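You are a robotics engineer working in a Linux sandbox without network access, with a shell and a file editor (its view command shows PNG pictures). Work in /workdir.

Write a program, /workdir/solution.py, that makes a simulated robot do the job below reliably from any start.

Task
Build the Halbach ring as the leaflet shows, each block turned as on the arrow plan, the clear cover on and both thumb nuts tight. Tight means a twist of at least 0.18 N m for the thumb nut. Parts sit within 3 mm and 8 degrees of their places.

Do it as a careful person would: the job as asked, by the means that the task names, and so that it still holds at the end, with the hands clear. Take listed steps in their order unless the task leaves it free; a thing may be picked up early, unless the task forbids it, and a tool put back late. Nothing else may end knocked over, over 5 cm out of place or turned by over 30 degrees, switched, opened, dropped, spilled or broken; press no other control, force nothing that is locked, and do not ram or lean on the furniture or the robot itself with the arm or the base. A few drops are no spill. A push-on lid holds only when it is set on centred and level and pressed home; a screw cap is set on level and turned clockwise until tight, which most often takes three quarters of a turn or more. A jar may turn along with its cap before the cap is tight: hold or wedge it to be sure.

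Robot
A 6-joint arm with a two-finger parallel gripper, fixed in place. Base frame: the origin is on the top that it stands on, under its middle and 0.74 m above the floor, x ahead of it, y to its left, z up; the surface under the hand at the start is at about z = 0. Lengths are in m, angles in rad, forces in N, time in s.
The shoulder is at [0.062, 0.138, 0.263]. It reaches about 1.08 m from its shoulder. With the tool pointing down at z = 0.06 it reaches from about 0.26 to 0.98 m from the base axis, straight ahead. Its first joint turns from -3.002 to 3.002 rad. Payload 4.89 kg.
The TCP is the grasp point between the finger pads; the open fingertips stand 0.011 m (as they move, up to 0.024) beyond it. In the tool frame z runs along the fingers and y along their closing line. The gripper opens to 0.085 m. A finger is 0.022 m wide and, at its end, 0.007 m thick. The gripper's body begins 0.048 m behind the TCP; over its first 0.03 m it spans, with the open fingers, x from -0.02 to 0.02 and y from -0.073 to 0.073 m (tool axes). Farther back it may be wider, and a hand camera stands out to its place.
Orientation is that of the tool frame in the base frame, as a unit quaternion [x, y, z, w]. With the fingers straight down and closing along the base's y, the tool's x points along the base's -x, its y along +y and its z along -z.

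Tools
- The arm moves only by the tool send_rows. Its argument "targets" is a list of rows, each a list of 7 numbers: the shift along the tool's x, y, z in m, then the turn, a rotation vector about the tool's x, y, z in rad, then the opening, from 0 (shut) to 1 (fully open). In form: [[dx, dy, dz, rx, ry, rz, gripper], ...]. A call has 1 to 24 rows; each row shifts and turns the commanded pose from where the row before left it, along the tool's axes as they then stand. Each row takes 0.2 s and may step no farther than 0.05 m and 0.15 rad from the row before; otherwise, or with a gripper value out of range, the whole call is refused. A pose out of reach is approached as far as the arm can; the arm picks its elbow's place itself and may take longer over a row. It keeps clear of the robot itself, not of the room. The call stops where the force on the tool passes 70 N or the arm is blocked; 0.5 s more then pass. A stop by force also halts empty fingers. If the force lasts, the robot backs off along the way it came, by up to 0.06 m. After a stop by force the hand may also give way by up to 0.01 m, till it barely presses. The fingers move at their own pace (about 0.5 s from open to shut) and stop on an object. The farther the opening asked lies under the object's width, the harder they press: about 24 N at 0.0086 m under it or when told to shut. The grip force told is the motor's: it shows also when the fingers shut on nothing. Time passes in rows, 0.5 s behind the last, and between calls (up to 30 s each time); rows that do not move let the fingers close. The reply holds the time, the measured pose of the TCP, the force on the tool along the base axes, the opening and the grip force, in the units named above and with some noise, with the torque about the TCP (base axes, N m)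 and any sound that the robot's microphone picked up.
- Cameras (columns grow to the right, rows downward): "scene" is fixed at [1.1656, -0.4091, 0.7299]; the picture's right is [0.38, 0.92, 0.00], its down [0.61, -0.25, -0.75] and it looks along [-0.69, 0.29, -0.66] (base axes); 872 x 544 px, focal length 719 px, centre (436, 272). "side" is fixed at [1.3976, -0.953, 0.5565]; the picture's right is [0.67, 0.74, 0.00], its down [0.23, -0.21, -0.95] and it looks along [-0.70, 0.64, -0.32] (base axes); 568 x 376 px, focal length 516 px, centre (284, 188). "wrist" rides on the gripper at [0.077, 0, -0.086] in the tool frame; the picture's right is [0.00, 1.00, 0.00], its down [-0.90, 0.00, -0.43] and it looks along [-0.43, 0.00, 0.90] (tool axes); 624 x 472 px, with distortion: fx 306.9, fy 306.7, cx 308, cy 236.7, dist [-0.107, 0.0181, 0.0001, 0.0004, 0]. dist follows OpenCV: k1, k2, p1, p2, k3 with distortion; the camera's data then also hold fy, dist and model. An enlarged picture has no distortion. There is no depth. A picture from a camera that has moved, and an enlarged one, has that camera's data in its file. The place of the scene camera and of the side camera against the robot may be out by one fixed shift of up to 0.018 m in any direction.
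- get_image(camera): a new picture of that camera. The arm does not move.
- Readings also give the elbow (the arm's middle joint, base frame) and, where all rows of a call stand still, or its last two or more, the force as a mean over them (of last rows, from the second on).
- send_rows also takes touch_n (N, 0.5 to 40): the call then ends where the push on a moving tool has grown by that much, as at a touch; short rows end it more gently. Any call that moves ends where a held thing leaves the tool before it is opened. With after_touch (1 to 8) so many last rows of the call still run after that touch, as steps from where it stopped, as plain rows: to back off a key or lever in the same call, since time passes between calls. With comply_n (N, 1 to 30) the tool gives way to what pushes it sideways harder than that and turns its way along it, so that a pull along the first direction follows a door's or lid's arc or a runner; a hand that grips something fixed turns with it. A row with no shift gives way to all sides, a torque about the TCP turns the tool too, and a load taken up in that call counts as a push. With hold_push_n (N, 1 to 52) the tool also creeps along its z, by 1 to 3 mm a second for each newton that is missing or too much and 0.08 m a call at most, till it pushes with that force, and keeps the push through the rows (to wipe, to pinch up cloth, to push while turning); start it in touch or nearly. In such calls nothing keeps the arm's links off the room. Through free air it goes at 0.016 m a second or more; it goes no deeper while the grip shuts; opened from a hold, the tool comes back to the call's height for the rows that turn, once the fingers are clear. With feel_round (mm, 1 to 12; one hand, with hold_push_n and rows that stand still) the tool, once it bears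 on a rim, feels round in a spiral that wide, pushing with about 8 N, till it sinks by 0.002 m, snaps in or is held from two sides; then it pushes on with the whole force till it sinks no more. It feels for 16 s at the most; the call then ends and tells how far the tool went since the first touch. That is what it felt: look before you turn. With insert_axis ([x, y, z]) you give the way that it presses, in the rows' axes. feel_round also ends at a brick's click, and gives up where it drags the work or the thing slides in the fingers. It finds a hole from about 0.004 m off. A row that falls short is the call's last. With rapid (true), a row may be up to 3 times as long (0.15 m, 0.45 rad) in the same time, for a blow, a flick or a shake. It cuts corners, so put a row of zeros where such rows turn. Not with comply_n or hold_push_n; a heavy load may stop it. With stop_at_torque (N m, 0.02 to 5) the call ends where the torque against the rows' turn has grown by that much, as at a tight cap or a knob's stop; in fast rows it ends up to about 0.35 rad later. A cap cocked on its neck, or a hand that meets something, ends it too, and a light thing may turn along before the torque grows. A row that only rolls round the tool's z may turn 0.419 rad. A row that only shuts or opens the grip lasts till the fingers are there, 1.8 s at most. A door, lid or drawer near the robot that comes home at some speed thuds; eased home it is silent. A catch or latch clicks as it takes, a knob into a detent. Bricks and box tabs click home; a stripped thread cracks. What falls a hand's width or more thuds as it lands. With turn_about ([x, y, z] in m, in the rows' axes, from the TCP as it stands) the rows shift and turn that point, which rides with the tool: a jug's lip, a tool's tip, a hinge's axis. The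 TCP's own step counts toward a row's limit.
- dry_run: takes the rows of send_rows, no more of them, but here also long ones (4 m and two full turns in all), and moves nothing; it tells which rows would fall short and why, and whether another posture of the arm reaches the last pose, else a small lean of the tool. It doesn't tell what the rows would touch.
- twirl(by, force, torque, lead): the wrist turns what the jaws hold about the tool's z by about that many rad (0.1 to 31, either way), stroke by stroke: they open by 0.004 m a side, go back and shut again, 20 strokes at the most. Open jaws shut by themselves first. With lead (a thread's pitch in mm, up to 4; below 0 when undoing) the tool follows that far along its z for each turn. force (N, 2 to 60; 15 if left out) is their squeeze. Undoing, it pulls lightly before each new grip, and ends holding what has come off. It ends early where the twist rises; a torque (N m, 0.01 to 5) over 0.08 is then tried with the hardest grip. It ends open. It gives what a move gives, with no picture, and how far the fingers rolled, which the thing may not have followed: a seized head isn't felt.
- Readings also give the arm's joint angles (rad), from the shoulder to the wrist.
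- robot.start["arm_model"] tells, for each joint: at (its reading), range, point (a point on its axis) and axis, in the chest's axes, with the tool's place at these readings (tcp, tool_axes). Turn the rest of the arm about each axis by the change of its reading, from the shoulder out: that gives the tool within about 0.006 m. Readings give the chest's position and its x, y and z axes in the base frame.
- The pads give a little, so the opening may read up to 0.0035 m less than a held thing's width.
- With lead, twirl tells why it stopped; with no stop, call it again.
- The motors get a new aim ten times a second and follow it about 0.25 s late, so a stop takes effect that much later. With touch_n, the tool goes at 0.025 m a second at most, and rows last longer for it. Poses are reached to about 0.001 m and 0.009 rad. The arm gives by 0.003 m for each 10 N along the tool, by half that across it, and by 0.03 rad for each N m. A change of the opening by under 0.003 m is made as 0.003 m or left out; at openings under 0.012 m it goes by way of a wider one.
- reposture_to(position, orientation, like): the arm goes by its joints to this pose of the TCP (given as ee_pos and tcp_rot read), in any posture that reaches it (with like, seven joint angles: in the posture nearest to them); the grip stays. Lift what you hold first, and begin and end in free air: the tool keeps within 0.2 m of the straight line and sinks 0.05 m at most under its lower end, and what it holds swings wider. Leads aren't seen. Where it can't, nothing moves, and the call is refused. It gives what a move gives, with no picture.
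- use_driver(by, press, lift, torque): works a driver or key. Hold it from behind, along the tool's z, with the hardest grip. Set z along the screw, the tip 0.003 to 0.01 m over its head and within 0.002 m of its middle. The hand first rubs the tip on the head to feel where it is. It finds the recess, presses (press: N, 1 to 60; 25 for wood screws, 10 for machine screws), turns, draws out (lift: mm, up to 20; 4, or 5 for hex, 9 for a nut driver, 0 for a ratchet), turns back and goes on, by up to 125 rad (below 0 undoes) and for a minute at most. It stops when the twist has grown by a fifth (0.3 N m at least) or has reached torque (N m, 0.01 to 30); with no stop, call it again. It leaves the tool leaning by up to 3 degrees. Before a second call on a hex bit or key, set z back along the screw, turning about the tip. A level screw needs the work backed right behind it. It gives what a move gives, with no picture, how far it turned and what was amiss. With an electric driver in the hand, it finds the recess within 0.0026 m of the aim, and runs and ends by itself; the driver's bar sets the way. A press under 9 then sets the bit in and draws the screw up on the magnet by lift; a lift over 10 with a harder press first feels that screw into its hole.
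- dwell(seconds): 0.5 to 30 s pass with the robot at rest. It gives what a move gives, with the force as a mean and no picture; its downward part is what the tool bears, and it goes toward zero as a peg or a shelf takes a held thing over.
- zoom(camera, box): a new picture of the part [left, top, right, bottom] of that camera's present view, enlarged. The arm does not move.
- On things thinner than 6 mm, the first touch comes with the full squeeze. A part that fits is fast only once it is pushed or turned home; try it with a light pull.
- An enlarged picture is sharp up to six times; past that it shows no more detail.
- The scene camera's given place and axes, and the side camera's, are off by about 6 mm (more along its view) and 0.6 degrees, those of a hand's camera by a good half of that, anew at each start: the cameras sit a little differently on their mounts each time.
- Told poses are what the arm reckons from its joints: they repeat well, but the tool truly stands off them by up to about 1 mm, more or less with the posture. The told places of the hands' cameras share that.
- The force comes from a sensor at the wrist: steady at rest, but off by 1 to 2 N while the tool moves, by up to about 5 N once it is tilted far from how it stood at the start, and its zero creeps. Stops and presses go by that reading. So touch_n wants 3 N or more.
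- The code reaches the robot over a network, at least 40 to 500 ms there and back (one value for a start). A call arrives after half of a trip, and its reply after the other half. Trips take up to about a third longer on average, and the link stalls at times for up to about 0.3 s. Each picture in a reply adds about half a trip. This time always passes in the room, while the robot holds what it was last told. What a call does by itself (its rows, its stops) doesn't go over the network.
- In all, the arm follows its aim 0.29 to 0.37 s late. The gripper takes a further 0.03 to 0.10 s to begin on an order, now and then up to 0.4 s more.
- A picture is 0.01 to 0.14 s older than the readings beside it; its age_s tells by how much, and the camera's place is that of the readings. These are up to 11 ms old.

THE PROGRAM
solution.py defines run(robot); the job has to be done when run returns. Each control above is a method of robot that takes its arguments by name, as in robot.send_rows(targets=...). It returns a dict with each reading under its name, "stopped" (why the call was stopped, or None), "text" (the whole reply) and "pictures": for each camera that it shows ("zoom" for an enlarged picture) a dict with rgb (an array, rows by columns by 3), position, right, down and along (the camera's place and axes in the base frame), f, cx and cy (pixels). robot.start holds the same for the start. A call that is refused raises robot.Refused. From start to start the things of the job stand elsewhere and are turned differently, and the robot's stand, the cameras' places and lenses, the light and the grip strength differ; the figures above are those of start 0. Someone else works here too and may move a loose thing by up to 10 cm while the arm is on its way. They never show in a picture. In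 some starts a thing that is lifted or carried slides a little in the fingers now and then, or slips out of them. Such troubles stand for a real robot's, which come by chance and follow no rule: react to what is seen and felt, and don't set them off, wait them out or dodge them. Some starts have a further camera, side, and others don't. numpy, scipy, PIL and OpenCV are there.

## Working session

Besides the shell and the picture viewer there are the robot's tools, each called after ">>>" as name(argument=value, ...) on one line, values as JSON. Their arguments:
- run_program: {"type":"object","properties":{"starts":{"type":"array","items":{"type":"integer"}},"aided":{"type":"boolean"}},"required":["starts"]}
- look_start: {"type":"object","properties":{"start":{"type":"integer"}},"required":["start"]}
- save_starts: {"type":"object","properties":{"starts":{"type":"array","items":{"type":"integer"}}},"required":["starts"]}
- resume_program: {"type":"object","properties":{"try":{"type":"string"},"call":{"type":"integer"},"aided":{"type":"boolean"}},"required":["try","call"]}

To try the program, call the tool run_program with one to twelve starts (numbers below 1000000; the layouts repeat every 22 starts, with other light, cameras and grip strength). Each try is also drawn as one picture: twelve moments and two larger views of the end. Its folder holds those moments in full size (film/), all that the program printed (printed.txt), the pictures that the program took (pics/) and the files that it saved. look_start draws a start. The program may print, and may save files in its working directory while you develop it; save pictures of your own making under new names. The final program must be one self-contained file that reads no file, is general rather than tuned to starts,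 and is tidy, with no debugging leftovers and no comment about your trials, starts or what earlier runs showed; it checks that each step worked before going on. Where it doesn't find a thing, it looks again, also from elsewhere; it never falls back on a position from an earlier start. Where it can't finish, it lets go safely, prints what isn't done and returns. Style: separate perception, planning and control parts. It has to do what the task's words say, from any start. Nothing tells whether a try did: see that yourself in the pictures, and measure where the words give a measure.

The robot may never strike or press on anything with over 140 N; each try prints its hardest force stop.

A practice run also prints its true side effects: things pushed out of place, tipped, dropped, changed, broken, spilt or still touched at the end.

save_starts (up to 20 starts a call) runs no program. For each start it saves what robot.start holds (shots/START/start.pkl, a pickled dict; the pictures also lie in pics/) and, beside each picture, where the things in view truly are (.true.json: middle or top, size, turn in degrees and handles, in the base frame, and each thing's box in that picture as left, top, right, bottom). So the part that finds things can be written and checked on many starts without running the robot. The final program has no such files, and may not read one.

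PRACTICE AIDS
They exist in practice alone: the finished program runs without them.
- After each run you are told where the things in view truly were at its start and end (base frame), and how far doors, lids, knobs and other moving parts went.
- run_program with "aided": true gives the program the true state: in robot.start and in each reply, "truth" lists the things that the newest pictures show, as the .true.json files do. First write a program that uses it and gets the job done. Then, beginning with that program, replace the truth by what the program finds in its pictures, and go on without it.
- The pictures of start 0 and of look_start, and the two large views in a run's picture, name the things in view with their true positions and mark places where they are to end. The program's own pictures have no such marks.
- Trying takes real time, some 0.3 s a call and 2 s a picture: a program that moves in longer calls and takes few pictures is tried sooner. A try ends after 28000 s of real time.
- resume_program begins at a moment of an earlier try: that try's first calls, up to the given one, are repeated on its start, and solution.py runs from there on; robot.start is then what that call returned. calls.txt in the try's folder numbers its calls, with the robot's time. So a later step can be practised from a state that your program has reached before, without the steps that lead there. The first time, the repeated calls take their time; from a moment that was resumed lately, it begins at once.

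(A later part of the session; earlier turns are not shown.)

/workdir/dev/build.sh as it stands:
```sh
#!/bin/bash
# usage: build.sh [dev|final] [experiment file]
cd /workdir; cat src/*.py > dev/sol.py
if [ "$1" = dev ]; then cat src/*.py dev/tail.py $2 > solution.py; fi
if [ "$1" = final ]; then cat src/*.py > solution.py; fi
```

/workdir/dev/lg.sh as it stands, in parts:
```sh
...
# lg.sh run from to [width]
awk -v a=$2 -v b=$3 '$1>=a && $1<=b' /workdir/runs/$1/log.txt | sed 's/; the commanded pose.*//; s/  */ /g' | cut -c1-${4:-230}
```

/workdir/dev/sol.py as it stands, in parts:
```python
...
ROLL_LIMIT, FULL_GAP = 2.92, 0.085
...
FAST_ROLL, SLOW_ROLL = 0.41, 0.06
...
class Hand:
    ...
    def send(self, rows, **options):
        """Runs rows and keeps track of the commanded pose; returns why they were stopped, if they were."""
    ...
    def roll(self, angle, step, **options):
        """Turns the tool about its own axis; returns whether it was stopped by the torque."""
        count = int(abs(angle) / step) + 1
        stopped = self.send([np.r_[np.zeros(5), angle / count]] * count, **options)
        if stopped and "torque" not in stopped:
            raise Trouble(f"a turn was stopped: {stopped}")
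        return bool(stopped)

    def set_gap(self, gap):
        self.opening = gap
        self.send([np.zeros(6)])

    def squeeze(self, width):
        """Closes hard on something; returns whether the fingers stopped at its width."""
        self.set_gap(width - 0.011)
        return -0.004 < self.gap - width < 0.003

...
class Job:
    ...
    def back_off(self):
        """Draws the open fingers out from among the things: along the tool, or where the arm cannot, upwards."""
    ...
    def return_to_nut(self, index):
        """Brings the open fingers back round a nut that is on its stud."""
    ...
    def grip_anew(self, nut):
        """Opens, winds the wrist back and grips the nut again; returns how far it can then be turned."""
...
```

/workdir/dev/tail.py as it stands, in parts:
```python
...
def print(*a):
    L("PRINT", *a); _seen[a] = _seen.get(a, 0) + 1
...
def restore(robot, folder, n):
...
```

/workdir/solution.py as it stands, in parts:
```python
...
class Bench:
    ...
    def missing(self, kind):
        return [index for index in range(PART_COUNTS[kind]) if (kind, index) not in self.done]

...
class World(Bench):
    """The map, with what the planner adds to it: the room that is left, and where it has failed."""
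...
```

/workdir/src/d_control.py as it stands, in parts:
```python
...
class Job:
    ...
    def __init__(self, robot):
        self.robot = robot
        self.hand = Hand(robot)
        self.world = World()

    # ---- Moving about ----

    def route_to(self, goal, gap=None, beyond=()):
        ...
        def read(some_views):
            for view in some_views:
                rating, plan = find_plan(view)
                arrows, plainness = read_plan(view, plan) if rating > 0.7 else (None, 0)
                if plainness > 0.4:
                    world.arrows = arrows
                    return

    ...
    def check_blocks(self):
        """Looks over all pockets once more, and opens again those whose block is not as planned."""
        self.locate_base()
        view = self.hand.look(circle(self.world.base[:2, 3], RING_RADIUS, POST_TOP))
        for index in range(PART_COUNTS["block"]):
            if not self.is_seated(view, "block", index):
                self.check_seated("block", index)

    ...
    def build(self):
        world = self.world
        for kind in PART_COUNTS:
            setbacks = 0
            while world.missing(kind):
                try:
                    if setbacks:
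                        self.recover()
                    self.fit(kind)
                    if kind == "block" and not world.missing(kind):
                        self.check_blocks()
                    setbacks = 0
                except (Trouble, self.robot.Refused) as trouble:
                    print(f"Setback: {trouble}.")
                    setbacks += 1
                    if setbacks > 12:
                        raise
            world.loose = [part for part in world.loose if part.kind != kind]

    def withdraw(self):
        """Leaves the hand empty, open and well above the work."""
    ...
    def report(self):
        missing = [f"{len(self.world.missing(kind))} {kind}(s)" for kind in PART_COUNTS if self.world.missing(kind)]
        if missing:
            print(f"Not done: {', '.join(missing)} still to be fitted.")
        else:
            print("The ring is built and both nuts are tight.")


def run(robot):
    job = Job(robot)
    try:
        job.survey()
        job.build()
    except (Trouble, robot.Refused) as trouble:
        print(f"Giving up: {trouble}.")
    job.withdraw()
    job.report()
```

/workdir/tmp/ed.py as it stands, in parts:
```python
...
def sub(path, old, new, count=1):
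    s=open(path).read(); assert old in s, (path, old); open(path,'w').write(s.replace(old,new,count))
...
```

```bash
cd /workdir; grep -n "tighten" runs/027_start44/log.txt; tail -60 runs/027_start44/log.txt | sed 's/; the commanded pose.*//; s/  */ /g' | cut -c1-250; cat runs/027_start44/printed.txt; tail -5 runs/027_start44/calls.txt
```

```text
583:375   402   43 > tighten  0
652:433   503   44 > tighten  1
427 492 44 measure_held nut[-0.0 -0.0 19.3 y-135.0 t180.0] -> ([-0.9 0.1 20.3 y-135.0 t178.8] 0.7553)
427 492 44 > lower_onto [601.7 -61.3 59.0 y-2.3 t0.0]
428 493 44 send_rows 1 [601.3 -62.3 107.8] q7 -1.10 F [-0.3, 0.1, -0.2] Tz 0.01 gap 0.0255 37.6 
429 494 44 send_rows 1 [600.8 -61.9 90.3] q7 -1.10 F [-0.3, -0.3, 0.1] Tz 0.03 gap 0.0255 37.9 
430 495 44 send_rows 4 {'touch_n': 4.0} [601.5 -61.6 84.7] q7 -1.10 F [0.4, 0.0, -1.9] Tz 0.02 gap 0.0255 38.0 stopped in row 4: the force on the tool changed by as much as was asked; the commanded pos 
430 495 44 lower_onto -> [601.4 -61.7 79.3 y-137.3 t178.8]
430 495 44 > start_thread 
431 501 44 send_rows 24 {'hold_push_n': 4, 'stop_at_torque': 0.12} [601.3 -61.8 84. ] q7 2.25 F [-2.6, -3.1, 4.1] Tz 0.05 gap 0.0255 37.8 
432 502 44 send_rows 4 {'hold_push_n': 4, 'stop_at_torque': 0.12} [601.4 -61.7 83.9] q7 2.81 F [-4.9, -1.3, 4.8] Tz 0.05 gap 0.0255 37.8 
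433 503 44 send_rows 2 {'touch_n': 4.0} [601.3 -61.7 83.9] q7 2.81 F [-0.5, -1.0, 0.4] Tz 0.0 gap 0.0255 37.2 stopped in row 2: the force on the tool changed by as much as was asked; the commanded pos 
433 503 44 start_thread -> True
433 503 44 > tighten 1
434 504 44 send_rows 1 [602.7 -61.7 84.1] q7 2.81 F [-0.7, -0.3, 0.5] Tz 0.02 gap 0.0356 0.0 
435 508 44 send_rows 14 [602.6 -61.6 83.7] q7 -2.83 F [-0.2, -0.3, 0.1] Tz 0.02 gap 0.0356 0.0 
436 509 44 send_rows 1 [602.7 -61.5 83.7] q7 -2.82 F [-0.1, -0.2, -0.2] Tz 0.02 gap 0.0356 0.1 
437 510 44 send_rows 1 [602.2 -62.1 83.8] q7 -2.82 F [-1.6, -2.3, 0.6] Tz 0.02 gap 0.0255 39.6 
438 514 44 send_rows 14 {'stop_at_torque': 0.12} [602.1 -61.6 82.7] q7 2.78 F [0.3, -0.7, 0.3] Tz 0.03 gap 0.0255 38.7 
439 515 44 send_rows 1 [602.4 -61.6 83.9] q7 2.78 F [-0.3, -0.1, -0.2] Tz 0.01 gap 0.0348 0.0 
440 519 44 send_rows 14 [602.6 -61.3 83.9] q7 -2.82 F [-0.3, 0.0, 0.1] Tz 0.04 gap 0.0348 0.1 
441 520 44 send_rows 1 [602.4 -61.3 82.6] q7 -2.82 F [-0.4, -0.4, 0.3] Tz 0.02 gap 0.0348 0.0 
442 521 44 send_rows 1 [601.8 -61.5 82.6] q7 -2.82 F [-0.5, -3.1, 0.5] Tz 0.01 gap 0.026 39.2 
443 524 44 send_rows 14 {'stop_at_torque': 0.12} [601.8 -61.3 81.8] q7 2.78 F [-2.5, -3.1, 0.2] Tz 0.06 gap 0.026 39.1 
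444 526 44 send_rows 1 [602.2 -60.4 82.3] q7 2.78 F [-0.4, -0.5, -0.2] Tz 0.03 gap 0.0348 0.1 
445 529 44 send_rows 14 [602.6 -60.6 82.2] q7 -2.82 F [-0.4, -0.6, 0.4] Tz 0.02 gap 0.0348 0.0 
446 530 44 send_rows 1 [601.6 -61.6 81.5] q7 -2.82 F [-0.3, -0.3, 0.0] Tz 0.02 gap 0.0348 0.0 
447 531 44 send_rows 1 [601.6 -61.5 81.6] q7 -2.82 F [-0.1, -0.3, 0.4] Tz 0.02 gap 0.026 38.5 
448 535 44 send_rows 14 {'stop_at_torque': 0.12} [601.7 -61.2 80.5] q7 2.78 F [0.5, -0.7, -2.1] Tz 0.01 gap 0.026 39.2 
449 537 44 send_rows 1 [601.8 -61.4 81.1] q7 2.78 F [-0.4, -0.4, 0.2] Tz 0.01 gap 0.0348 0.2 
450 541 44 send_rows 14 [601.8 -61.2 81. ] q7 -2.82 F [-0.5, -0.1, 0.0] Tz 0.03 gap 0.0348 0.0 
451 542 44 send_rows 1 [601.7 -61.2 81. ] q7 -2.81 F [-0.3, -0.5, 0.1] Tz 0.03 gap 0.0348 0.0 
452 543 44 send_rows 1 [601.6 -61.3 81.1] q7 -2.81 F [-0.7, -0.9, 0.5] Tz 0.02 gap 0.0255 38.1 
453 546 44 send_rows 14 {'stop_at_torque': 0.12} [601.4 -61.3 80.6] q7 2.78 F [-0.7, -0.3, 0.3] Tz 0.04 gap 0.0255 37.6 
454 548 44 send_rows 1 [601.4 -61.3 80.6] q7 2.78 F [-0.2, -0.4, 0.1] Tz 0.02 gap 0.0348 0.1 
455 551 44 send_rows 14 [601.3 -61. 80.8] q7 -2.83 F [-0.4, -0.4, -0.1] Tz 0.03 gap 0.0348 0.0 
456 552 44 send_rows 1 [602.1 -61.7 79.9] q7 -2.82 F [-0.6, -0.4, 0.3] Tz 0.04 gap 0.0348 0.1 
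457 553 44 send_rows 1 [602. -61.6 80.2] q7 -2.82 F [-0.6, -0.5, 0.1] Tz 0.02 gap 0.0255 37.9 
458 558 44 send_rows 14 {'stop_at_torque': 0.12} [602. -61.5 79.3] q7 2.78 F [0.0, -0.7, -2.3] Tz -0.01 gap 0.0255 38.2 
459 560 44 send_rows 1 [602.1 -61.4 80.1] q7 2.78 F [-0.8, -0.4, 0.1] Tz 0.02 gap 0.0356 0.0 
460 563 44 send_rows 14 [602.1 -61.4 79.9] q7 -2.82 F [-0.5, -0.6, 0.0] Tz 0.02 gap 0.0356 0.1 
461 564 44 send_rows 1 [602.1 -61.6 78.9] q7 -2.82 F [-0.4, -0.4, 0.0] Tz 0.02 gap 0.0356 0.1 
462 565 44 send_rows 1 [602.1 -61.8 79.1] q7 -2.81 F [-1.4, -1.5, 0.8] Tz 0.03 gap 0.026 38.4 
463 570 44 send_rows 14 {'stop_at_torque': 0.12} [601.9 -61.2 78.1] q7 2.78 F [3.1, -3.4, -2.9] Tz 0.0 gap 0.026 38.5 
464 572 44 send_rows 1 [602. -61.3 77.2] q7 2.78 F [-0.6, -0.3, 0.4] Tz 0.03 gap 0.0356 0.1 
465 575 44 send_rows 14 [601.7 -61.2 79. ] q7 -2.82 F [-0.6, -0.6, -0.1] Tz 0.02 gap 0.0356 0.0 
466 576 44 send_rows 1 [601.8 -61.2 79. ] q7 -2.82 F [-0.5, -0.4, 0.0] Tz 0.01 gap 0.0356 0.0 
467 577 44 send_rows 1 [601.6 -61.4 79.1] q7 -2.82 F [-1.3, -2.1, 0.2] Tz 0.02 gap 0.026 38.5 
468 578 44 send_rows 14 {'stop_at_torque': 0.12} [601.5 -61.3 79. ] q7 -2.33 F [-0.6, 0.0, 0.2] Tz -0.1 gap 0.026 38.7 stopped in row 3: the torque grew by the amount asked
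469 580 44 send_rows 1 [601.5 -61.3 79. ] q7 -2.34 F [-0.8, -0.2, 0.1] Tz 0.01 gap 0.0356 0.1 
470 581 45 send_rows 2 [601.5 -61.3 78.9] q7 -2.83 F [-0.3, -0.4, 0.4] Tz 0.01 gap 0.0356 0.0 
471 582 45 send_rows 1 [601.5 -61.3 79. ] q7 -2.83 F [-0.1, -0.4, 0.4] Tz 0.01 gap 0.0356 0.1 
472 583 45 send_rows 1 [601.7 -61.3 78.3] q7 -2.83 F [-0.2, -0.5, 0.0] Tz 0.02 gap 0.026 38.6 
473 584 45 send_rows 24 {'stop_at_torque': 0.195} [601.7 -61.3 78.3] q7 -2.71 F [0.0, 0.0, 0.1] Tz -0.18 gap 0.026 38.9 stopped in row 3: the torque grew by the amount asked
474 588 45 send_rows 17 [601.5 -61.4 78.1] q7 -0.73 F [-0.1, -0.3, 0.3] Tz 0.24 gap 0.0255 38.7 
475 589 45 send_rows 1 [601.5 -61.4 78.1] q7 -0.72 F [-0.4, -0.6, 0.1] Tz 0.03 gap 0.0356 0.0 
477 590 45 send_rows 2 [602. -61.7 153.1] q7 -0.72 F [-0.5, -0.9, -0.3] Tz 0.0 gap 0.0356 0.0 
478 590 45 zoom
478 590 45 measure_seated nut [601.7 -61.3 59.0 y-2.3 t0.0] [507.8 -57.6 0.0 y-2.3 t0.0] -> ([601.6 -61.6 59.3 y-2.3 t0.7] True)
478 590 45 is_seated nut 1 -> True
480 592 45 send_rows 3 [601.3 -61.7 250.2] q7 -0.72 F [-0.6, -0.7, -0.1] Tz 0.01 gap 0.0851 0.0 
480 592 45 PRINT The ring is built and both nuts are tight.
1x the fingers closed to 0.010 m, which is not the block's width. | 1x the nut slipped out of the fingers. | 1x The ring is built and both nuts are tight.
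JUDGE blocks ok 8/8 worst [1.4 1. ] cover [1.2] nuts [(1.0, 0.059), (0.7, 0.059)]
479 590.5 s dry_run
480 591.8 s send_rows
481 591.9 s get_image
482 592.0 s get_image
483 592.1 s get_image
```

```bash
cd /workdir; cat > dev/x_tight.py <<'EOF'


def experiment(robot):
    job = restore(robot, "027_start44", 480) if False else None
    import pickle
    f = open("/workdir/runs/027_start44/states.pkl", "rb")
    job = restore(robot, "027_start44", 479)
    job.hand.aim = job.hand.pose
    job.hand.opening = FULL_GAP
    hand = job.hand
    def nuts():
        t = robot.get_image(camera="wrist").get("truth")
        return [(x["centre"], x["yaw"], {k: v for k, v in x.items() if k not in ("centre", "yaw", "box", "name", "size")}) for x in (t["things"] if isinstance(t, dict) else t) if x["name"] == "thumb nut"]
    for index in (0, 1):
        job.world.done.discard(("nut", index))
        job.return_to_nut(index)
        _bi.print("before", nuts())
        seat = job.world.seat("nut", index)
        job.grip_anew(seat)
        hand.roll(0.5, 0.2) if False else None
        out = []
        sign = 1 if index == 0 else -1
        if sign < 0:
            hand.set_gap(0.036); hand.roll(2.0, FAST_ROLL); hand.squeeze(0.026)
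        for k in range(22):
            hand.send([np.r_[np.zeros(5), sign * 0.012]])
            out.append(hand.reading["ft_torque"][2])
        _bi.print("sign", sign, out)
        _bi.print("after", nuts())
        job.world.done.add(("nut", index))
        hand.set_gap(0.036)
        job.back_off()
EOF
dev/build.sh dev dev/x_tight.py
```

```text
(no output)
```

>>> resume_program(try="027_start44", call=480, aided=true)

```text
start 44: the program ran to its end; ended at 660 s after 77 calls; force stops 0; side effects: none; picture: runs/028_start44/film.png
truly, at the start (base frame, m): ring base middle [0.508, -0.068, 0.029], turned -2.0 degrees; arrow block middle [0.268, -0.042, 0.016], turned 6.0 degrees; arrow block middle [0.343, -0.048, 0.016], turned 134.0 degrees; arrow block middle [0.587, -0.218, 0.016], turned 119.0 degrees; arrow block middle [0.153, -0.291, 0.016], turned 95.0 degrees; arrow block middle [0.208, -0.176, 0.016], turned -148.0 degrees; arrow block middle [0.357, -0.246, 0.016], turned 81.0 degrees; arrow block middle [0.334, 0.022, 0.016], turned -94.0 degrees; arrow block middle [0.359, -0.127, 0.016], turned 66.0 degrees; clear cover middle [0.73, -0.045, 0.014], turned 90.0 degrees; thumb nut middle [0.844, -0.018, 0.008], turned 150.0 degrees; thumb nut middle [0.595, -0.277, 0.008], turned -162.0 degrees; arrow plan middle [0.277, 0.2, 0.133], turned 0.0 degrees; leaflet middle [0.684, 0.199, 0.133], turned -5.0 degrees
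truly, at the end (base frame, m): ring base middle [0.507, -0.068, 0.029], turned -2.0 degrees; arrow block middle [0.51, -0.001, 0.03], turned -2.0 degrees; arrow block middle [0.451, -0.056, 0.03], turned 178.0 degrees; arrow block middle [0.546, -0.099, 0.03], turned 88.0 degrees; arrow block middle [0.549, -0.02, 0.03], turned -92.0 degrees; arrow block middle [0.563, -0.06, 0.03], turned 177.0 degrees; arrow block middle [0.47, -0.016, 0.03], turned 87.0 degrees; arrow block middle [0.466, -0.096, 0.03], turned -92.0 degrees; arrow block middle [0.505, -0.113, 0.03], turned -2.0 degrees; clear cover middle [0.508, -0.058, 0.06], turned -3.0 degrees; thumb nut middle [0.601, -0.061, 0.059], turned 126.0 degrees; thumb nut middle [0.414, -0.054, 0.059], turned 4.0 degrees; leaflet middle [0.684, 0.199, 0.133], turned -5.0 degrees; arrow plan middle [0.277, 0.2, 0.133], turned 0.0 degrees
before [([0.602, -0.061, 0.059], 121.0, {'tilt': 0, 'foot_top_z': [0.051, 0.067]}), ([0.414, -0.054, 0.059], 6.0, {'tilt': 0, 'foot_top_z': [0.051, 0.067]})]
sign 1 [0.17, 0.18, 0.23, 0.21, 0.18, 0.24, 0.26, 0.31, 0.29, 0.3, 0.35, 0.16, 0.32, 0.35, 0.35, 0.36, 0.32, 0.24, 0.35, 0.25, 0.26, 0.32]
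after [([0.601, -0.061, 0.059], 121.0, {'tilt': 0, 'foot_top_z': [0.051, 0.067]}), ([0.414, -0.054, 0.059], 4.0, {'tilt': 0, 'foot_top_z': [0.051, 0.067]})]
before [([0.601, -0.061, 0.059], 121.0, {'tilt': 0, 'foot_top_z': [0.051, 0.067]}), ([0.414, -0.054, 0.059], 4.0, {'tilt': 0, 'foot_top_z': [0.051, 0.067]})]
sign -1 [-0.16, -0.35, -0.36, -0.36, -0.36, -0.37, -0.33, -0.34, -0.25, -0.33, -0.23, -0.29, -0.21, -0.19, -0.25, -0.22, -0.25, -0.22, -0.2, -0.19, -0.15, -0.19]
after [([0.601, -0.061, 0.059], 126.0, {'tilt': 0, 'foot_top_z': [0.051, 0.067]}), ([0.414, -0.054, 0.059], 4.0, {'tilt': 0, 'foot_top_z': [0.051, 0.067]})]

JUDGE no base
```

```bash
cd /workdir; cat src/c_plan.py
```

```text
# ======================================================================================
# Planning
# ======================================================================================

# The arm: where its first axis stands, its link lengths, and how far its last joint may roll.
ARM_AXIS, SHOULDER_HEIGHT = np.array([0.06, 0.0]), 0.263
UPPER_ARM, FOREARM, WRIST_SIDE, WRIST_LINK, TOOL_LENGTH = 0.425, 0.392, 0.134, 0.100, 0.242
ROLL_LIMIT, FULL_GAP = 2.92, 0.085
POLE, POLE_RADIUS = np.array([-0.085, -0.175]), 0.03
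STANDOFF, CARRY_HEIGHT, CRUISE_HEIGHT, SURVEY_HEIGHT = 0.075, 0.045, 0.105, 0.31

# A nut is not carried over the cover's open hub, from where it could not be fetched back.
HUB_KEEP_OUT = 0.045


@dataclass
class Handling:
    """How a kind of part is taken and fitted."""
    width: float        # between the pads
    top: float          # over the part's own origin
    depth: float        # of the fingertips under the top
    play: float         # by which the open fingers are wider
    yaws: np.ndarray    # of the grips that suit it
    hover: float        # over the seat, while both are measured
    entry: float        # over the seat, where it first meets the base
    lean: float         # of the tool at the seat, at most


HANDLING = {
    "block": Handling(2 * BLOCK_HALF[0], BLOCK_HALF[2], 0.012, 0.014, np.arange(4) * np.pi / 2, 0.056, 0.016, 0.3),
    "nut": Handling(2 * NUT_RADIUS, NUT_HALF, 0.0115, 0.014, np.arange(16) * np.pi / 8, 0.03, 0.007, 0.1),
    "cover": Handling(2 * HUB_RADIUS, HUB_TOP, 0.0185, 0.018, np.arange(12) * np.pi / 6, 0.03, 0.012, 0.25)}
RELEASE_PLAY, HOME_TOLERANCE = 0.009, 0.004


def tip_reach(gap):
    """How far the fingertips stand beyond the tool's centre point."""
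    return 0.024 - 0.013 * (gap / FULL_GAP) ** 2


def hand_balls(gap):
    """Balls (x, y, z, radius) that enclose the gripper and its camera, in the tool's frame."""
    tip = tip_reach(gap)
    finger = [(x, gap / 2 + 0.0035, tip - back, 0.004) for x in (-0.0075, 0, 0.0075) for back in (0.0035, 0.012, 0.021)]
    finger += [(0, gap / 2 + 0.006, tip - 0.032, 0.012), (0, gap / 2 + 0.014, tip - 0.05, 0.016),
               (0, gap / 4 + 0.032, -0.048, 0.019), (0, 0.05, -0.072, 0.021)]
    body = [(0, 0, z, 0.046) for z in (-0.095, -0.13, -0.165, -0.2)]
    body += [(0.081, 0, -0.098, 0.028), (0.055, 0, -0.115, 0.02), (-0.05, 0, -0.112, 0.032)]
    return np.r_[finger, np.multiply(finger, (1, -1, 1, 1)), body]


@dataclass
class Prism:
    """An obstacle: a box whose upright edges are rounded, kept at a distance by a margin."""
    pose: np.ndarray
    half: tuple
    rounding: float = 0.0
    margin: float = 0.002

    @property
    def top(self):
        return self.pose[2, 3] + abs(self.pose[2, :3]) @ self.half

    def distance(self, points):
        beyond = abs((points - self.pose[:3, 3]) @ self.pose[:3, :3]) - self.half
        sides = beyond[..., :2] + self.rounding
        side = np.linalg.norm(np.maximum(sides, 0), axis=-1) + np.minimum(sides.max(-1), 0) - self.rounding
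        top = beyond[..., 2]
        return np.hypot(np.maximum(side, 0), np.maximum(top, 0)) + np.minimum(np.maximum(side, top), 0) - self.margin


def cylinder(pose, radius, bottom, top):
    return Prism(pose @ level(z=(bottom + top) / 2), (radius, radius, (top - bottom) / 2), radius)


STAND_PLATE = Prism(level(0.015, -0.042, 0.085), (0.135, 0.173, 0.017), margin=0.004)
STAND = [STAND_PLATE, cylinder(level(*ARM_AXIS), 0.085, 0, 0.34), cylinder(level(*POLE), POLE_RADIUS + 0.01, 0, 1.2)]


@dataclass
class Posture:
    """The arm for each of a stack of tool poses; `ease` is how far it keeps from its own body and its limits."""
    ease: np.ndarray
    roll: np.ndarray
    balls: np.ndarray


def posture(tools):
    along = tools[..., :3, 2]
    wrist = tools[..., :3, 3] - TOOL_LENGTH * along
    flat = wrist[..., :2] - ARM_AXIS
    aside = np.arcsin(np.minimum(WRIST_SIDE / np.linalg.norm(flat, axis=-1), 1))
    swing = np.arctan2(flat[..., 1], flat[..., 0]) - aside
    out = np.stack([np.cos(swing), np.sin(swing), np.zeros_like(swing)], -1)
    left = np.cross(Z, out)
    link = unit(np.cross(along, left))
    corner = wrist - WRIST_LINK * link
    fore_end = corner - WRIST_SIDE * left
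    shoulder = np.r_[ARM_AXIS, SHOULDER_HEIGHT]
    radius, height = ((fore_end - shoulder) * out).sum(-1), fore_end[..., 2] - SHOULDER_HEIGHT
    stretch = np.hypot(radius, height)
    rise = np.arctan2(height, radius) + np.arccos(np.clip(
        (UPPER_ARM ** 2 + stretch ** 2 - FOREARM ** 2) / (2 * UPPER_ARM * stretch), -1, 1))
    elbow = shoulder + UPPER_ARM * (np.cos(rise)[..., None] * out + np.sin(rise)[..., None] * Z)
    roll = np.arctan2((np.cross(tools[..., :3, 0], link) * along).sum(-1), -(tools[..., :3, 0] * link).sum(-1))
    limbs = [(wrist, corner, 3, 0.055), (corner + 0.02 * left, fore_end - 0.01 * left, 4, 0.055),
             (fore_end, elbow, 9, 0.052), (elbow, elbow + WRIST_SIDE * left, 3, 0.066),
             (shoulder + WRIST_SIDE * left, elbow + WRIST_SIDE * left, 7, 0.06)]
    balls = np.stack([np.concatenate([start + share * (end - start), np.full_like(start[..., :1], size)], -1)
                      for start, end, count, size in limbs for share in np.linspace(0, 1, count)], -2)
    from_pole = (np.linalg.norm(balls[..., :2] - POLE, axis=-1) - balls[..., 3]).min(-1) - POLE_RADIUS
    from_plate = (STAND_PLATE.distance(balls[..., :3]) - balls[..., 3]).min(-1) - 0.015
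    ease = np.min([from_pole, from_plate, radius - 0.07, stretch - 0.153, 0.81 - stretch], axis=0)
    possible = (abs(swing) < 2.8) & (abs(roll) < ROLL_LIMIT) & (along[..., 2] < -0.45)
    return Posture(np.where(possible, ease, -1.0), roll, balls)


def part_prisms(part):
    if part.kind == "block":
        return [Prism(part.pose, BLOCK_HALF)]
    if part.kind == "nut":
        return [cylinder(part.pose, NUT_RADIUS, -NUT_HALF, NUT_HALF)]
    side = 0.026
    ears = part.pose @ level(np.array([-1, 1]) * (POSTS[1, 0] - side * np.sqrt(2)), 0, COVER_THICK / 2, np.pi / 4)
    return [cylinder(part.pose, COVER_RADIUS, 0, COVER_THICK), cylinder(part.pose, HUB_RADIUS, 0, HUB_TOP),
            *[Prism(ear, (side + COVER_EAR, side + COVER_EAR, COVER_THICK / 2), COVER_EAR) for ear in ears]]


class World(Bench):
    """The map, with what the planner adds to it: the room that is left, and where it has failed."""

    def __init__(self):
        super().__init__()
        self.known_ground = []
        self.failures = []
        self.dead_ends = []

    def open_seats(self, kind):
        """The indices and poses of the seats still to be filled, once for each turn that fits."""
        yaws = {"block": [0.0], "cover": [0.0, np.pi], "nut": np.arange(16) * np.pi / 8}[kind]
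        ways = [(index, yaw) for index in self.missing(kind) for yaw in yaws]
        return [index for index, _ in ways], np.array([self.seat(kind, index) @ level(yaw=yaw) for index, yaw in ways])

    def doubt(self, part):
        """How often taking a part has failed at the place where this one was seen."""
        return sum(across(part.pose, pose) < 0.03 for pose in self.failures)

    def has_lead(self, kind):
        return any(part.kind == kind and self.doubt(part) < 2 for part in self.loose)

    def obstacles(self, ignore=None):
        prisms = []
        for board, half in self.board_list():
            easel = board_face(board) @ level(0, BOARD_LENGTH / 2, -0.07)
            prisms += [Prism(easel, (half, BOARD_LENGTH / 2, 0.07), margin=0.007),
                       Prism(board @ level(0, 0.32, 0.6), (0.45, 0.1, 0.6))]
        if self.base is not None:
            prisms += [Prism(self.base @ level(*PLATE_MIDDLE), (*PLATE_HALF, PLATE_TOP), margin=0.001),
                       Prism(self.base, (RING_RADIUS, RING_RADIUS, RING_TOP), RING_RADIUS, 0.001)]
            top = STUD_TOP if self.missing("cover") else POST_TOP
            prisms += [cylinder(self.base @ level(*post), POST_RADIUS, 0, top) for post in POSTS]
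        for part in self.loose + self.built():
            if part is not ignore:
                prisms += part_prisms(part)
        return prisms

    def clearance(self, tools, gap, held=None, ignore=None):
        """The least distance to anything for each tool pose; below zero where the arm cannot be there."""
        arm = posture(tools)
        balls = hand_balls(gap)
        if held is not None:
            balls = np.r_[balls, np.pad(carry(held.pose, HULLS[held.kind]), ((0, 0), (0, 1)))]
        points = carry(tools, balls[:, :3])
        lowest = (points[..., 2] - balls[:, 3]).min(-1)
        arm_lowest = (arm.balls[..., 2] - arm.balls[..., 3]).min(-1)
        least = np.minimum(np.minimum(arm.ease, arm_lowest - 0.01), np.where(lowest < 0.001, lowest - 0.001, 0.05))
        if held is not None and held.kind == "nut":
            least = np.minimum(least, across(tools @ held.pose, self.base) - HUB_KEEP_OUT)
        obstacles = self.obstacles(ignore)
        for prism in STAND + obstacles:
            if prism.distance(tools[..., :3, 3]).min() < 0.3:
                least = np.minimum(least, (prism.distance(points) - balls[:, 3]).min(-1))
        for prism in obstacles:
            if prism.top > arm_lowest.min() - 0.03:
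                least = np.minimum(least, (prism.distance(arm.balls[..., :3]) - arm.balls[..., 3]).min(-1) - 0.01)
        return least

    def free_spots(self, kind, near, roomy):
        """Free places on the table, among those where things have stood; near a point, or roomy and easy to reach."""
        room = 0.125 if kind == "cover" else 0.055
        spots = grid(*[np.arange(-0.6, 0.6, 0.025)] * 2, [0.003]) + (*near[:2], 0)
        reach = np.linalg.norm(spots[:, :2] - ARM_AXIS, axis=1)
        tools = level(*spots.T) @ DOWN
        usable = (reach > 0.34) & (Delaunay(self.known_ground).find_simplex(spots[:, :2]) >= 0)
        usable[usable] = posture(tools[usable] @ level(yaw=-posture(tools[usable]).roll)).ease > 0.04
        spots, reach = spots[usable], reach[usable]
        space = np.min([prism.distance(spots) for prism in self.obstacles()], axis=0)
        cost = np.linalg.norm(spots - near, axis=1) + 6 * np.maximum(room + 0.02 - space, 0)
        cost += roomy * (2 * abs(reach - 0.55) + 3 * np.maximum(0.15 - space, 0))
        for pose in self.dead_ends:
            cost += 3 * np.maximum(0.15 - np.linalg.norm(spots[:, :2] - pose[:2, 3], axis=1), 0)
        return [spots[index, :2] for index in np.argsort(cost) if space[index] > room - 0.012]


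def lean_and_yaw(tool):
    """Splits a tool's orientation into a lean (a level rotation vector) and a turn about the vertical."""
    lean = unit(np.cross(-Z, tool[:3, 2])) * np.arccos(np.clip(-tool[2, 2], -1, 1))
    return lean, yaw_of(rigid(turn=-lean) @ tool)


def sweep(start, goal, extra_turn=0.0, bulge=0.0, step=0.022):
    """Tool poses from one pose to another, on a line or on a bow."""
    (lean, yaw), (end_lean, end_yaw) = lean_and_yaw(start), lean_and_yaw(goal)
    turn = wrapped(end_yaw - yaw) + extra_turn
    shift = goal[:3, 3] - start[:3, 3]
    length = max(np.linalg.norm(shift) + 1.6 * abs(bulge), 0.31 * np.hypot(turn, np.linalg.norm(end_lean - lean)), 1e-6)
    shares = np.linspace(0, 1, int(np.ceil(length / step)) + 1)[1:, None]
    tools = rigid(turn=lean + shares * (end_lean - lean)) @ level(yaw=yaw + shares[:, 0] * turn) @ DOWN
    tools[:, :3, 3] = start[:3, 3] + shares * shift + bulge * np.sin(np.pi * shares) * unit(np.cross(Z, shift))
    return tools


def plan_routes(world, start, goal, gap, held=None):
    """Ways clear of everything to a goal, the shortest first; each is three legs of tool poses."""
    def staged(tool, height, radius, righted):
        flat = tool[:2, 3] - ARM_AXIS
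        push = unit(flat) * max(radius - np.linalg.norm(flat), 0)
        return nudged(tool, [*push, max(height - tool[2, 3], 0), *(-righted * lean_and_yaw(tool)[0])])

    ends = world.clearance(np.array([start, goal]), gap, held)
    lowest = max(min(start[2, 3], goal[2, 3]), CRUISE_HEIGHT)
    heights = [lowest, lowest + 0.025, lowest + 0.06, 0.22, SURVEY_HEIGHT + 0.02]
    if held is not None:
        heights.insert(0, start[2, 3] + CARRY_HEIGHT - carry(start @ held.pose, HULLS[held.kind])[:, 2].min())
    ways = grid(heights, (0, 0.36, 0.45), (0, 0.08, -0.08, 0.17, -0.17), (0, 1))
    best_margin, best, tried = -0.004, [], set()
    for height, radius, bulge, righted in ways[np.argsort(abs(ways - (heights[0], 0, 0, 0)) @ (1, 0.2, 0.6, 0.01))]:
        first, last = staged(start, height, radius, righted), staged(goal, height, radius, righted)
        key = (bulge, *np.round(np.r_[first[:3, 3], last[:3, 3], first[2, 2] / 2, last[2, 2] / 2], 2))
        if key in tried:
            continue
        tried.add(key)
        for extra_turn in (0, 2 * np.pi, -2 * np.pi):
            legs = [sweep(start, first), sweep(first, last, extra_turn, bulge), sweep(last, goal)]
            tools = np.concatenate([[start], *legs])
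            if abs(np.diff(posture(tools).roll)).max() > 1:
                continue
            from_ends = np.linalg.norm(tools[:, None, :3, 3] - (start[:3, 3], goal[:3, 3]), axis=-1)
            needed = np.minimum(0.01, (ends - 0.001 + 0.1 * np.maximum(from_ends - 0.04, 0)).min(1))
            margin = (world.clearance(tools, gap, held) - needed).min()
            if margin >= 0:
                yield legs
            elif margin > best_margin:
                best_margin, best = margin, [legs]
    yield from best


def effort(start, tools):
    """A rough measure of the way from a tool pose to each of several."""
    roll = abs(posture(tools).roll - posture(start).roll)
    return np.maximum(np.linalg.norm(tools[..., :3, 3] - start[:3, 3], axis=-1), 0.3 * roll) + 0.02 * roll


def tightness(clearances):
    """The cost of passing close to things."""
    return 60 * np.maximum(0.015 - clearances, 0)


def plan_look(world, start, point, height, gap):
    """A tool pose at a height from which the hand camera has a point in the free part of its picture."""
    yaw, ahead, aside = grid(np.arange(16) * np.pi / 8, (0.0, 0.25), (0.0, 0.35, -0.35)).T
    drop = height + 0.086 - point[2]
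    tools = level(*point[:2], height, yaw) @ level((0.33 + ahead) * drop - 0.077, aside * drop) @ DOWN
    room = world.clearance(tools, gap)
    cost = effort(start, tools) + tightness(room) + 1.5 * (ahead + abs(aside))
    cost += 0.5 * (posture(tools).ease < 0.04)
    return tools[np.where(room > 0.004, cost, np.inf).argmin()] if room.max() > 0.004 else None


@dataclass
class Grasp:
    """A tool pose round a part; with `rest`, the part is only to be set down anew in that attitude."""
    tool: np.ndarray
    width: float
    gap: float
    rest: np.ndarray = None
    turns_left: int = 0

    @property
    def hover(self):
        return self.tool @ level(z=-STANDOFF)


def approach_room(world, tools, gap, part):
    steps = tools[:, None] @ level(z=-np.array([0, 0.012, 0.025, 0.05, STANDOFF]))
    return world.clearance(steps, gap, ignore=part).min(1)


def rate_seatings(world, kind, grips, ignore=None):
    """For each open seat and each grip: the tool's pose at the seat and the cost of working there."""
    indices, seats = world.open_seats(kind)
    tools = seats[:, None] @ grips
    way = HANDLING[kind]
    room = world.clearance(raised(tools, 0.006), way.width + RELEASE_PLAY, ignore=ignore)
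    cost = tightness(room) + np.where(room < 0, np.inf, 0)
    for part in world.loose:
        if part is not ignore and world.on_base(part):
            cost[across(seats, part.pose) < (0.12 if kind == "cover" else 0.028)] = np.inf
    if kind == "nut":
        to_ring = unit(world.base[:2, 3] - tools[..., :2, 3])
        cost += 0.3 * posture(tools).roll - 0.4 * (tools[..., :2, 0] * to_ring).sum(-1)
    return indices, seats, tools, cost


def choose_seat(world, start, held):
    """The index and pose of the open seat that a held part reaches best, or None."""
    indices, seats, tools, cost = rate_seatings(world, held.kind, inverse(held.pose)[None])
    cost = (cost + 0.5 * effort(start, tools))[:, 0]
    return (indices[cost.argmin()], seats[cost.argmin()]) if np.isfinite(cost.min()) else None


def direct_grasps(world, start, part):
    """Grasps along a part's own axis in which it can go right to a seat, the best first."""
    if part.pose[2, 2] < np.cos(0.7):
        return []
    way = HANDLING[part.kind]
    grips = level(z=way.top - way.depth + tip_reach(way.width), yaw=way.yaws) @ DOWN
    tools = part.pose @ grips
    gap = way.width + way.play
    room = approach_room(world, tools, gap, part)
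    _, _, ends, end_cost = rate_seatings(world, part.kind, grips, part)
    onward = 0.1 * abs(posture(ends).roll - posture(tools).roll) + end_cost
    cost = effort(start, tools) + tightness(room) + onward.min(0)
    if part.kind == "cover":
        cost += 2 * abs(np.cos(way.yaws))
    usable = (room > 0) & np.isfinite(cost)
    return [Grasp(tools[index], way.width, gap) for index in np.argsort(cost) if usable[index]]


def pinches(part):
    """Closing lines across a part: the direction, the width and the points that the pads can bear on."""
    axes = part.pose[:3, :3].T
    if part.kind == "block":
        for index in np.flatnonzero(abs(axes[:, 2]) < 0.6):
            spans = [[0] if axis == index else np.linspace(-0.85, 0.85, 6) * BLOCK_HALF[axis] for axis in range(3)]
            for side in (1, -1):
                yield side * axes[index], 2 * BLOCK_HALF[index], carry(part.pose, grid(*spans))
        return
    way = HANDLING[part.kind]
    line = carry(part.pose, grid([0], [0], way.top - np.linspace(0.0005, way.depth, 12)))
    if tilt_of(part.pose) < 0.35:
        directions = level(yaw=np.arange(12) * np.pi / 6)[:, :3, 0] @ axes
    else:
        directions = np.outer((1, -1), unit(np.cross(axes[2], Z)))
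    for direction in directions:
        yield direction, way.width, line
    if part.kind == "nut" and abs(axes[2, 2]) < 0.6:
        for side in (1, -1):
            yield side * axes[2], 2 * NUT_HALF, carry(part.pose, circle((0, 0), 0.008))


def leaning_grips(part):
    """Tool poses at any lean whose pads cover a good share of a part, with the width and that share."""
    for closing, width, bearing in pinches(part):
        down = unit(closing * closing[2] - Z)
        upright = frame(np.cross(closing, down), closing, down, bearing.mean(0))
        x, z, lean = grid(np.arange(-3, 4) * 0.004, np.arange(-1, 4) * 0.003, np.arange(-5, 6) * 0.18).T
        tools = upright @ level(x, 0, z) @ rigid(turn=lean[:, None] * Y) @ level(z=-tip_reach(width))
        local = carry(inverse(tools), bearing)
        shares = ((abs(local[..., 0]) < 0.0105) & (local[..., 2] < tip_reach(width) - 0.001)).mean(1)
        shares -= 8 * abs(local[..., 0].mean(1))
        if shares.max() > 0.3:
            yield tools[shares > 0.3], width, shares[shares > 0.3]


def rest_poses(kind):
    """The attitudes in which a part may be set down, each with the number of turns that it then still needs."""
    if kind == "cover":
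        return [(np.eye(4), 0)]
    upright, upside_down, *sides = (poses[0] for poses in SOLIDS[kind].rests)
    if kind == "nut":
        sides = sides[0] @ level(yaw=np.arange(12) * np.pi / 6)
    return [(upright, 0), *[(side, 1) for side in sides], (upside_down, 2)]


def standing(part):
    """The pose of a part if it stands upright on the table."""
    return level(*part.pose[:2, 3], 0, yaw_of(part.pose)) @ rest_poses(part.kind)[0][0]


def shifting_grasps(world, start, part):
    """Grasps by which a part that lies badly can be set down upright in the open, the best first."""
    options = []
    for tools, width, shares in leaning_grips(part):
        gap = width + 0.012
        balls = hand_balls(width)
        grips = inverse(part.pose) @ tools
        room = approach_room(world, tools, gap, part)
        taking = tightness(room) + 0.3 * effort(start, tools) - 2 * shares + 0.5 * tilt_of(tools) ** 2
        taking += 10 * np.maximum(0.04 - posture(tools).ease, 0)
        for rest, turns_left in rest_poses(part.kind):
            ends = rest @ grips
            lowest = (carry(ends, balls[:, :3])[..., 2] - balls[:, 3]).min(1)
            cost = taking + 5 * turns_left + 0.5 * tilt_of(ends) ** 2 + 100 * np.maximum(0.004 - lowest, 0)
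            usable = np.flatnonzero((room > 0) & (lowest > 0.002) & (ends[:, 2, 2] < -0.55))
            kept = []
            for index in usable[np.argsort(cost[usable])]:
                if all(tools[index, :3, 2] @ tools[other, :3, 2] < 0.999 for other in kept):
                    kept.append(index)
                    options.append((cost[index], Grasp(tools[index], width, gap, rest, turns_left)))
    return [grasp for _, grasp in sorted(options, key=lambda option: option[0])]


def set_down_poses(world, start, held, rest, gap, roomy):
    """Tool poses that set a held part down in an attitude at free places, the handiest first."""
    for spot in world.free_spots(held.kind, (start @ held.pose)[:3, 3], roomy)[:160:4]:
        tools = level(*spot, 0, np.arange(24) * np.pi / 12) @ rest @ inverse(held.pose)
        room = np.min([approach_room(world, tools, gap, None), world.clearance(raised(tools, STANDOFF), gap, held),
                       world.clearance(raised(tools, 0.003), gap, held)], axis=0)
        usable = np.flatnonzero((room > 0.004) & (posture(tools).ease > 0.04))
        yield from tools[usable[np.argsort((effort(start, tools) + tightness(room))[usable])][::5]]


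def plan_set_downs(world, start, held, rests, gap):
    """Tool poses that set a held part down; first those after which the next grasp takes it further."""
    for rest, turns_left in rests:
        if (rest @ inverse(held.pose))[2, 2] > -0.5:
            continue
        poorer = []
        for tool in itertools.islice(set_down_poses(world, start, held, rest, gap, turns_left > 0), 24):
            grasps = (shifting_grasps if turns_left else direct_grasps)(world, tool, Part(held.kind, tool @ held.pose))
            if any(grasp.turns_left < max(turns_left, 1) for grasp in grasps):
                yield tool
            else:
                poorer.append(tool)
        yield from poorer


def plan_strokes(world, nut, roll):
    """The clear range of the wrist's roll over a nut that is nearest to a roll: its first pose and its width."""
    way = HANDLING["nut"]
    grip = nut @ level(z=way.top - way.depth + tip_reach(way.width)) @ DOWN
    rolls = np.arange(-ROLL_LIMIT + 0.1, ROLL_LIMIT - 0.1, 0.1)
    tools = grip @ level(yaw=rolls - posture(grip).roll)
    clear = np.r_[False, world.clearance(tools, way.width + RELEASE_PLAY) > 0, False]
    ranges = np.flatnonzero(np.diff(clear)).reshape(-1, 2) - (0, 1)
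    if len(ranges) == 0:
        return None, 0.0
    first, last = min(ranges, key=lambda ends: abs(np.clip(roll, *rolls[ends]) - roll))
    return tools[first], rolls[last] - rolls[first]
```

```bash
cd /workdir; cat tmp/ed.py; cat > tmp/e15.py <<'EOF'
from ed import *
sub(D, '''        self.world = World()

    # ---- Moving about ----''', '''        self.world = World()
        self.setbacks = (Trouble, robot.Refused, ValueError)

    # ---- Moving about ----''')
sub(D, '''                except (Trouble, self.robot.Refused) as trouble:
                    print(f"Setback: {trouble}.")
                    setbacks += 1
                    if setbacks > 12:
                        raise''', '''                except self.setbacks as trouble:
                    print(f"Setback: {trouble}.")
                    failed += 1
                    if failed > 12:
                        raise''')
sub(D, '''            setbacks = 0
            while world.missing(kind):
                try:
                    if setbacks:''', '''            failed = 0
            while world.missing(kind):
                try:
                    if failed:''')
sub(D, '''                        self.check_blocks()
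                    setbacks = 0''', '''                        self.check_blocks()
                    failed = 0''')
sub(D, '''        except (Trouble, self.robot.Refused) as trouble:
            print(f"The hand could not''', '''        except self.setbacks as trouble:
            print(f"The hand could not''')
sub(D, '''    except (Trouble, robot.Refused) as trouble:
        print(f"Giving up: {trouble}.")
    job.withdraw()
    job.report()''', '''    except Exception as trouble:
        print(f"Giving up: {trouble!r}.")
    job.withdraw()
    job.report()''')
EOF
cd tmp && python e15.py && cd .. && dev/build.sh dev && python -c "import ast;ast.parse(open('solution.py').read())"; tail -50 src/d_control.py
```

```text
A='/workdir/src/a_head.py'; B='/workdir/src/b_see.py'; C='/workdir/src/c_plan.py'; D='/workdir/src/d_control.py'; T='/workdir/dev/tail.py'
def sub(path, old, new, count=1):
    s=open(path).read(); assert old in s, (path, old); open(path,'w').write(s.replace(old,new,count))
def between(path, a, b, new):
    s=open(path).read(); i=s.index(a); j=s.index(b,i+1) if b else len(s); open(path,'w').write(s[:i]+new+s[j:])
        if not views or not self.track_base(views[0]):
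            views.append(self.locate_base())
        for view in views:
            self.note_parts(view)

    def build(self):
        world = self.world
        for kind in PART_COUNTS:
            failed = 0
            while world.missing(kind):
                try:
                    if failed:
                        self.recover()
                    self.fit(kind)
                    if kind == "block" and not world.missing(kind):
                        self.check_blocks()
                    failed = 0
                except self.setbacks as trouble:
                    print(f"Setback: {trouble}.")
                    failed += 1
                    if failed > 12:
                        raise
            world.loose = [part for part in world.loose if part.kind != kind]

    def withdraw(self):
        """Leaves the hand empty, open and well above the work."""
        hand = self.hand
        try:
            self.free_hand()
            self.travel(raised(hand.aim, max(0.25 - hand.aim[2, 3], 0)), FULL_GAP)
        except self.setbacks as trouble:
            print(f"The hand could not be withdrawn: {trouble}.")

    def report(self):
        missing = [f"{len(self.world.missing(kind))} {kind}(s)" for kind in PART_COUNTS if self.world.missing(kind)]
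        if missing:
            print(f"Not done: {', '.join(missing)} still to be fitted.")
        else:
            print("The ring is built and both nuts are tight.")


def run(robot):
    job = Job(robot)
    try:
        job.survey()
        job.build()
    except Exception as trouble:
        print(f"Giving up: {trouble!r}.")
    job.withdraw()
    job.report()
```

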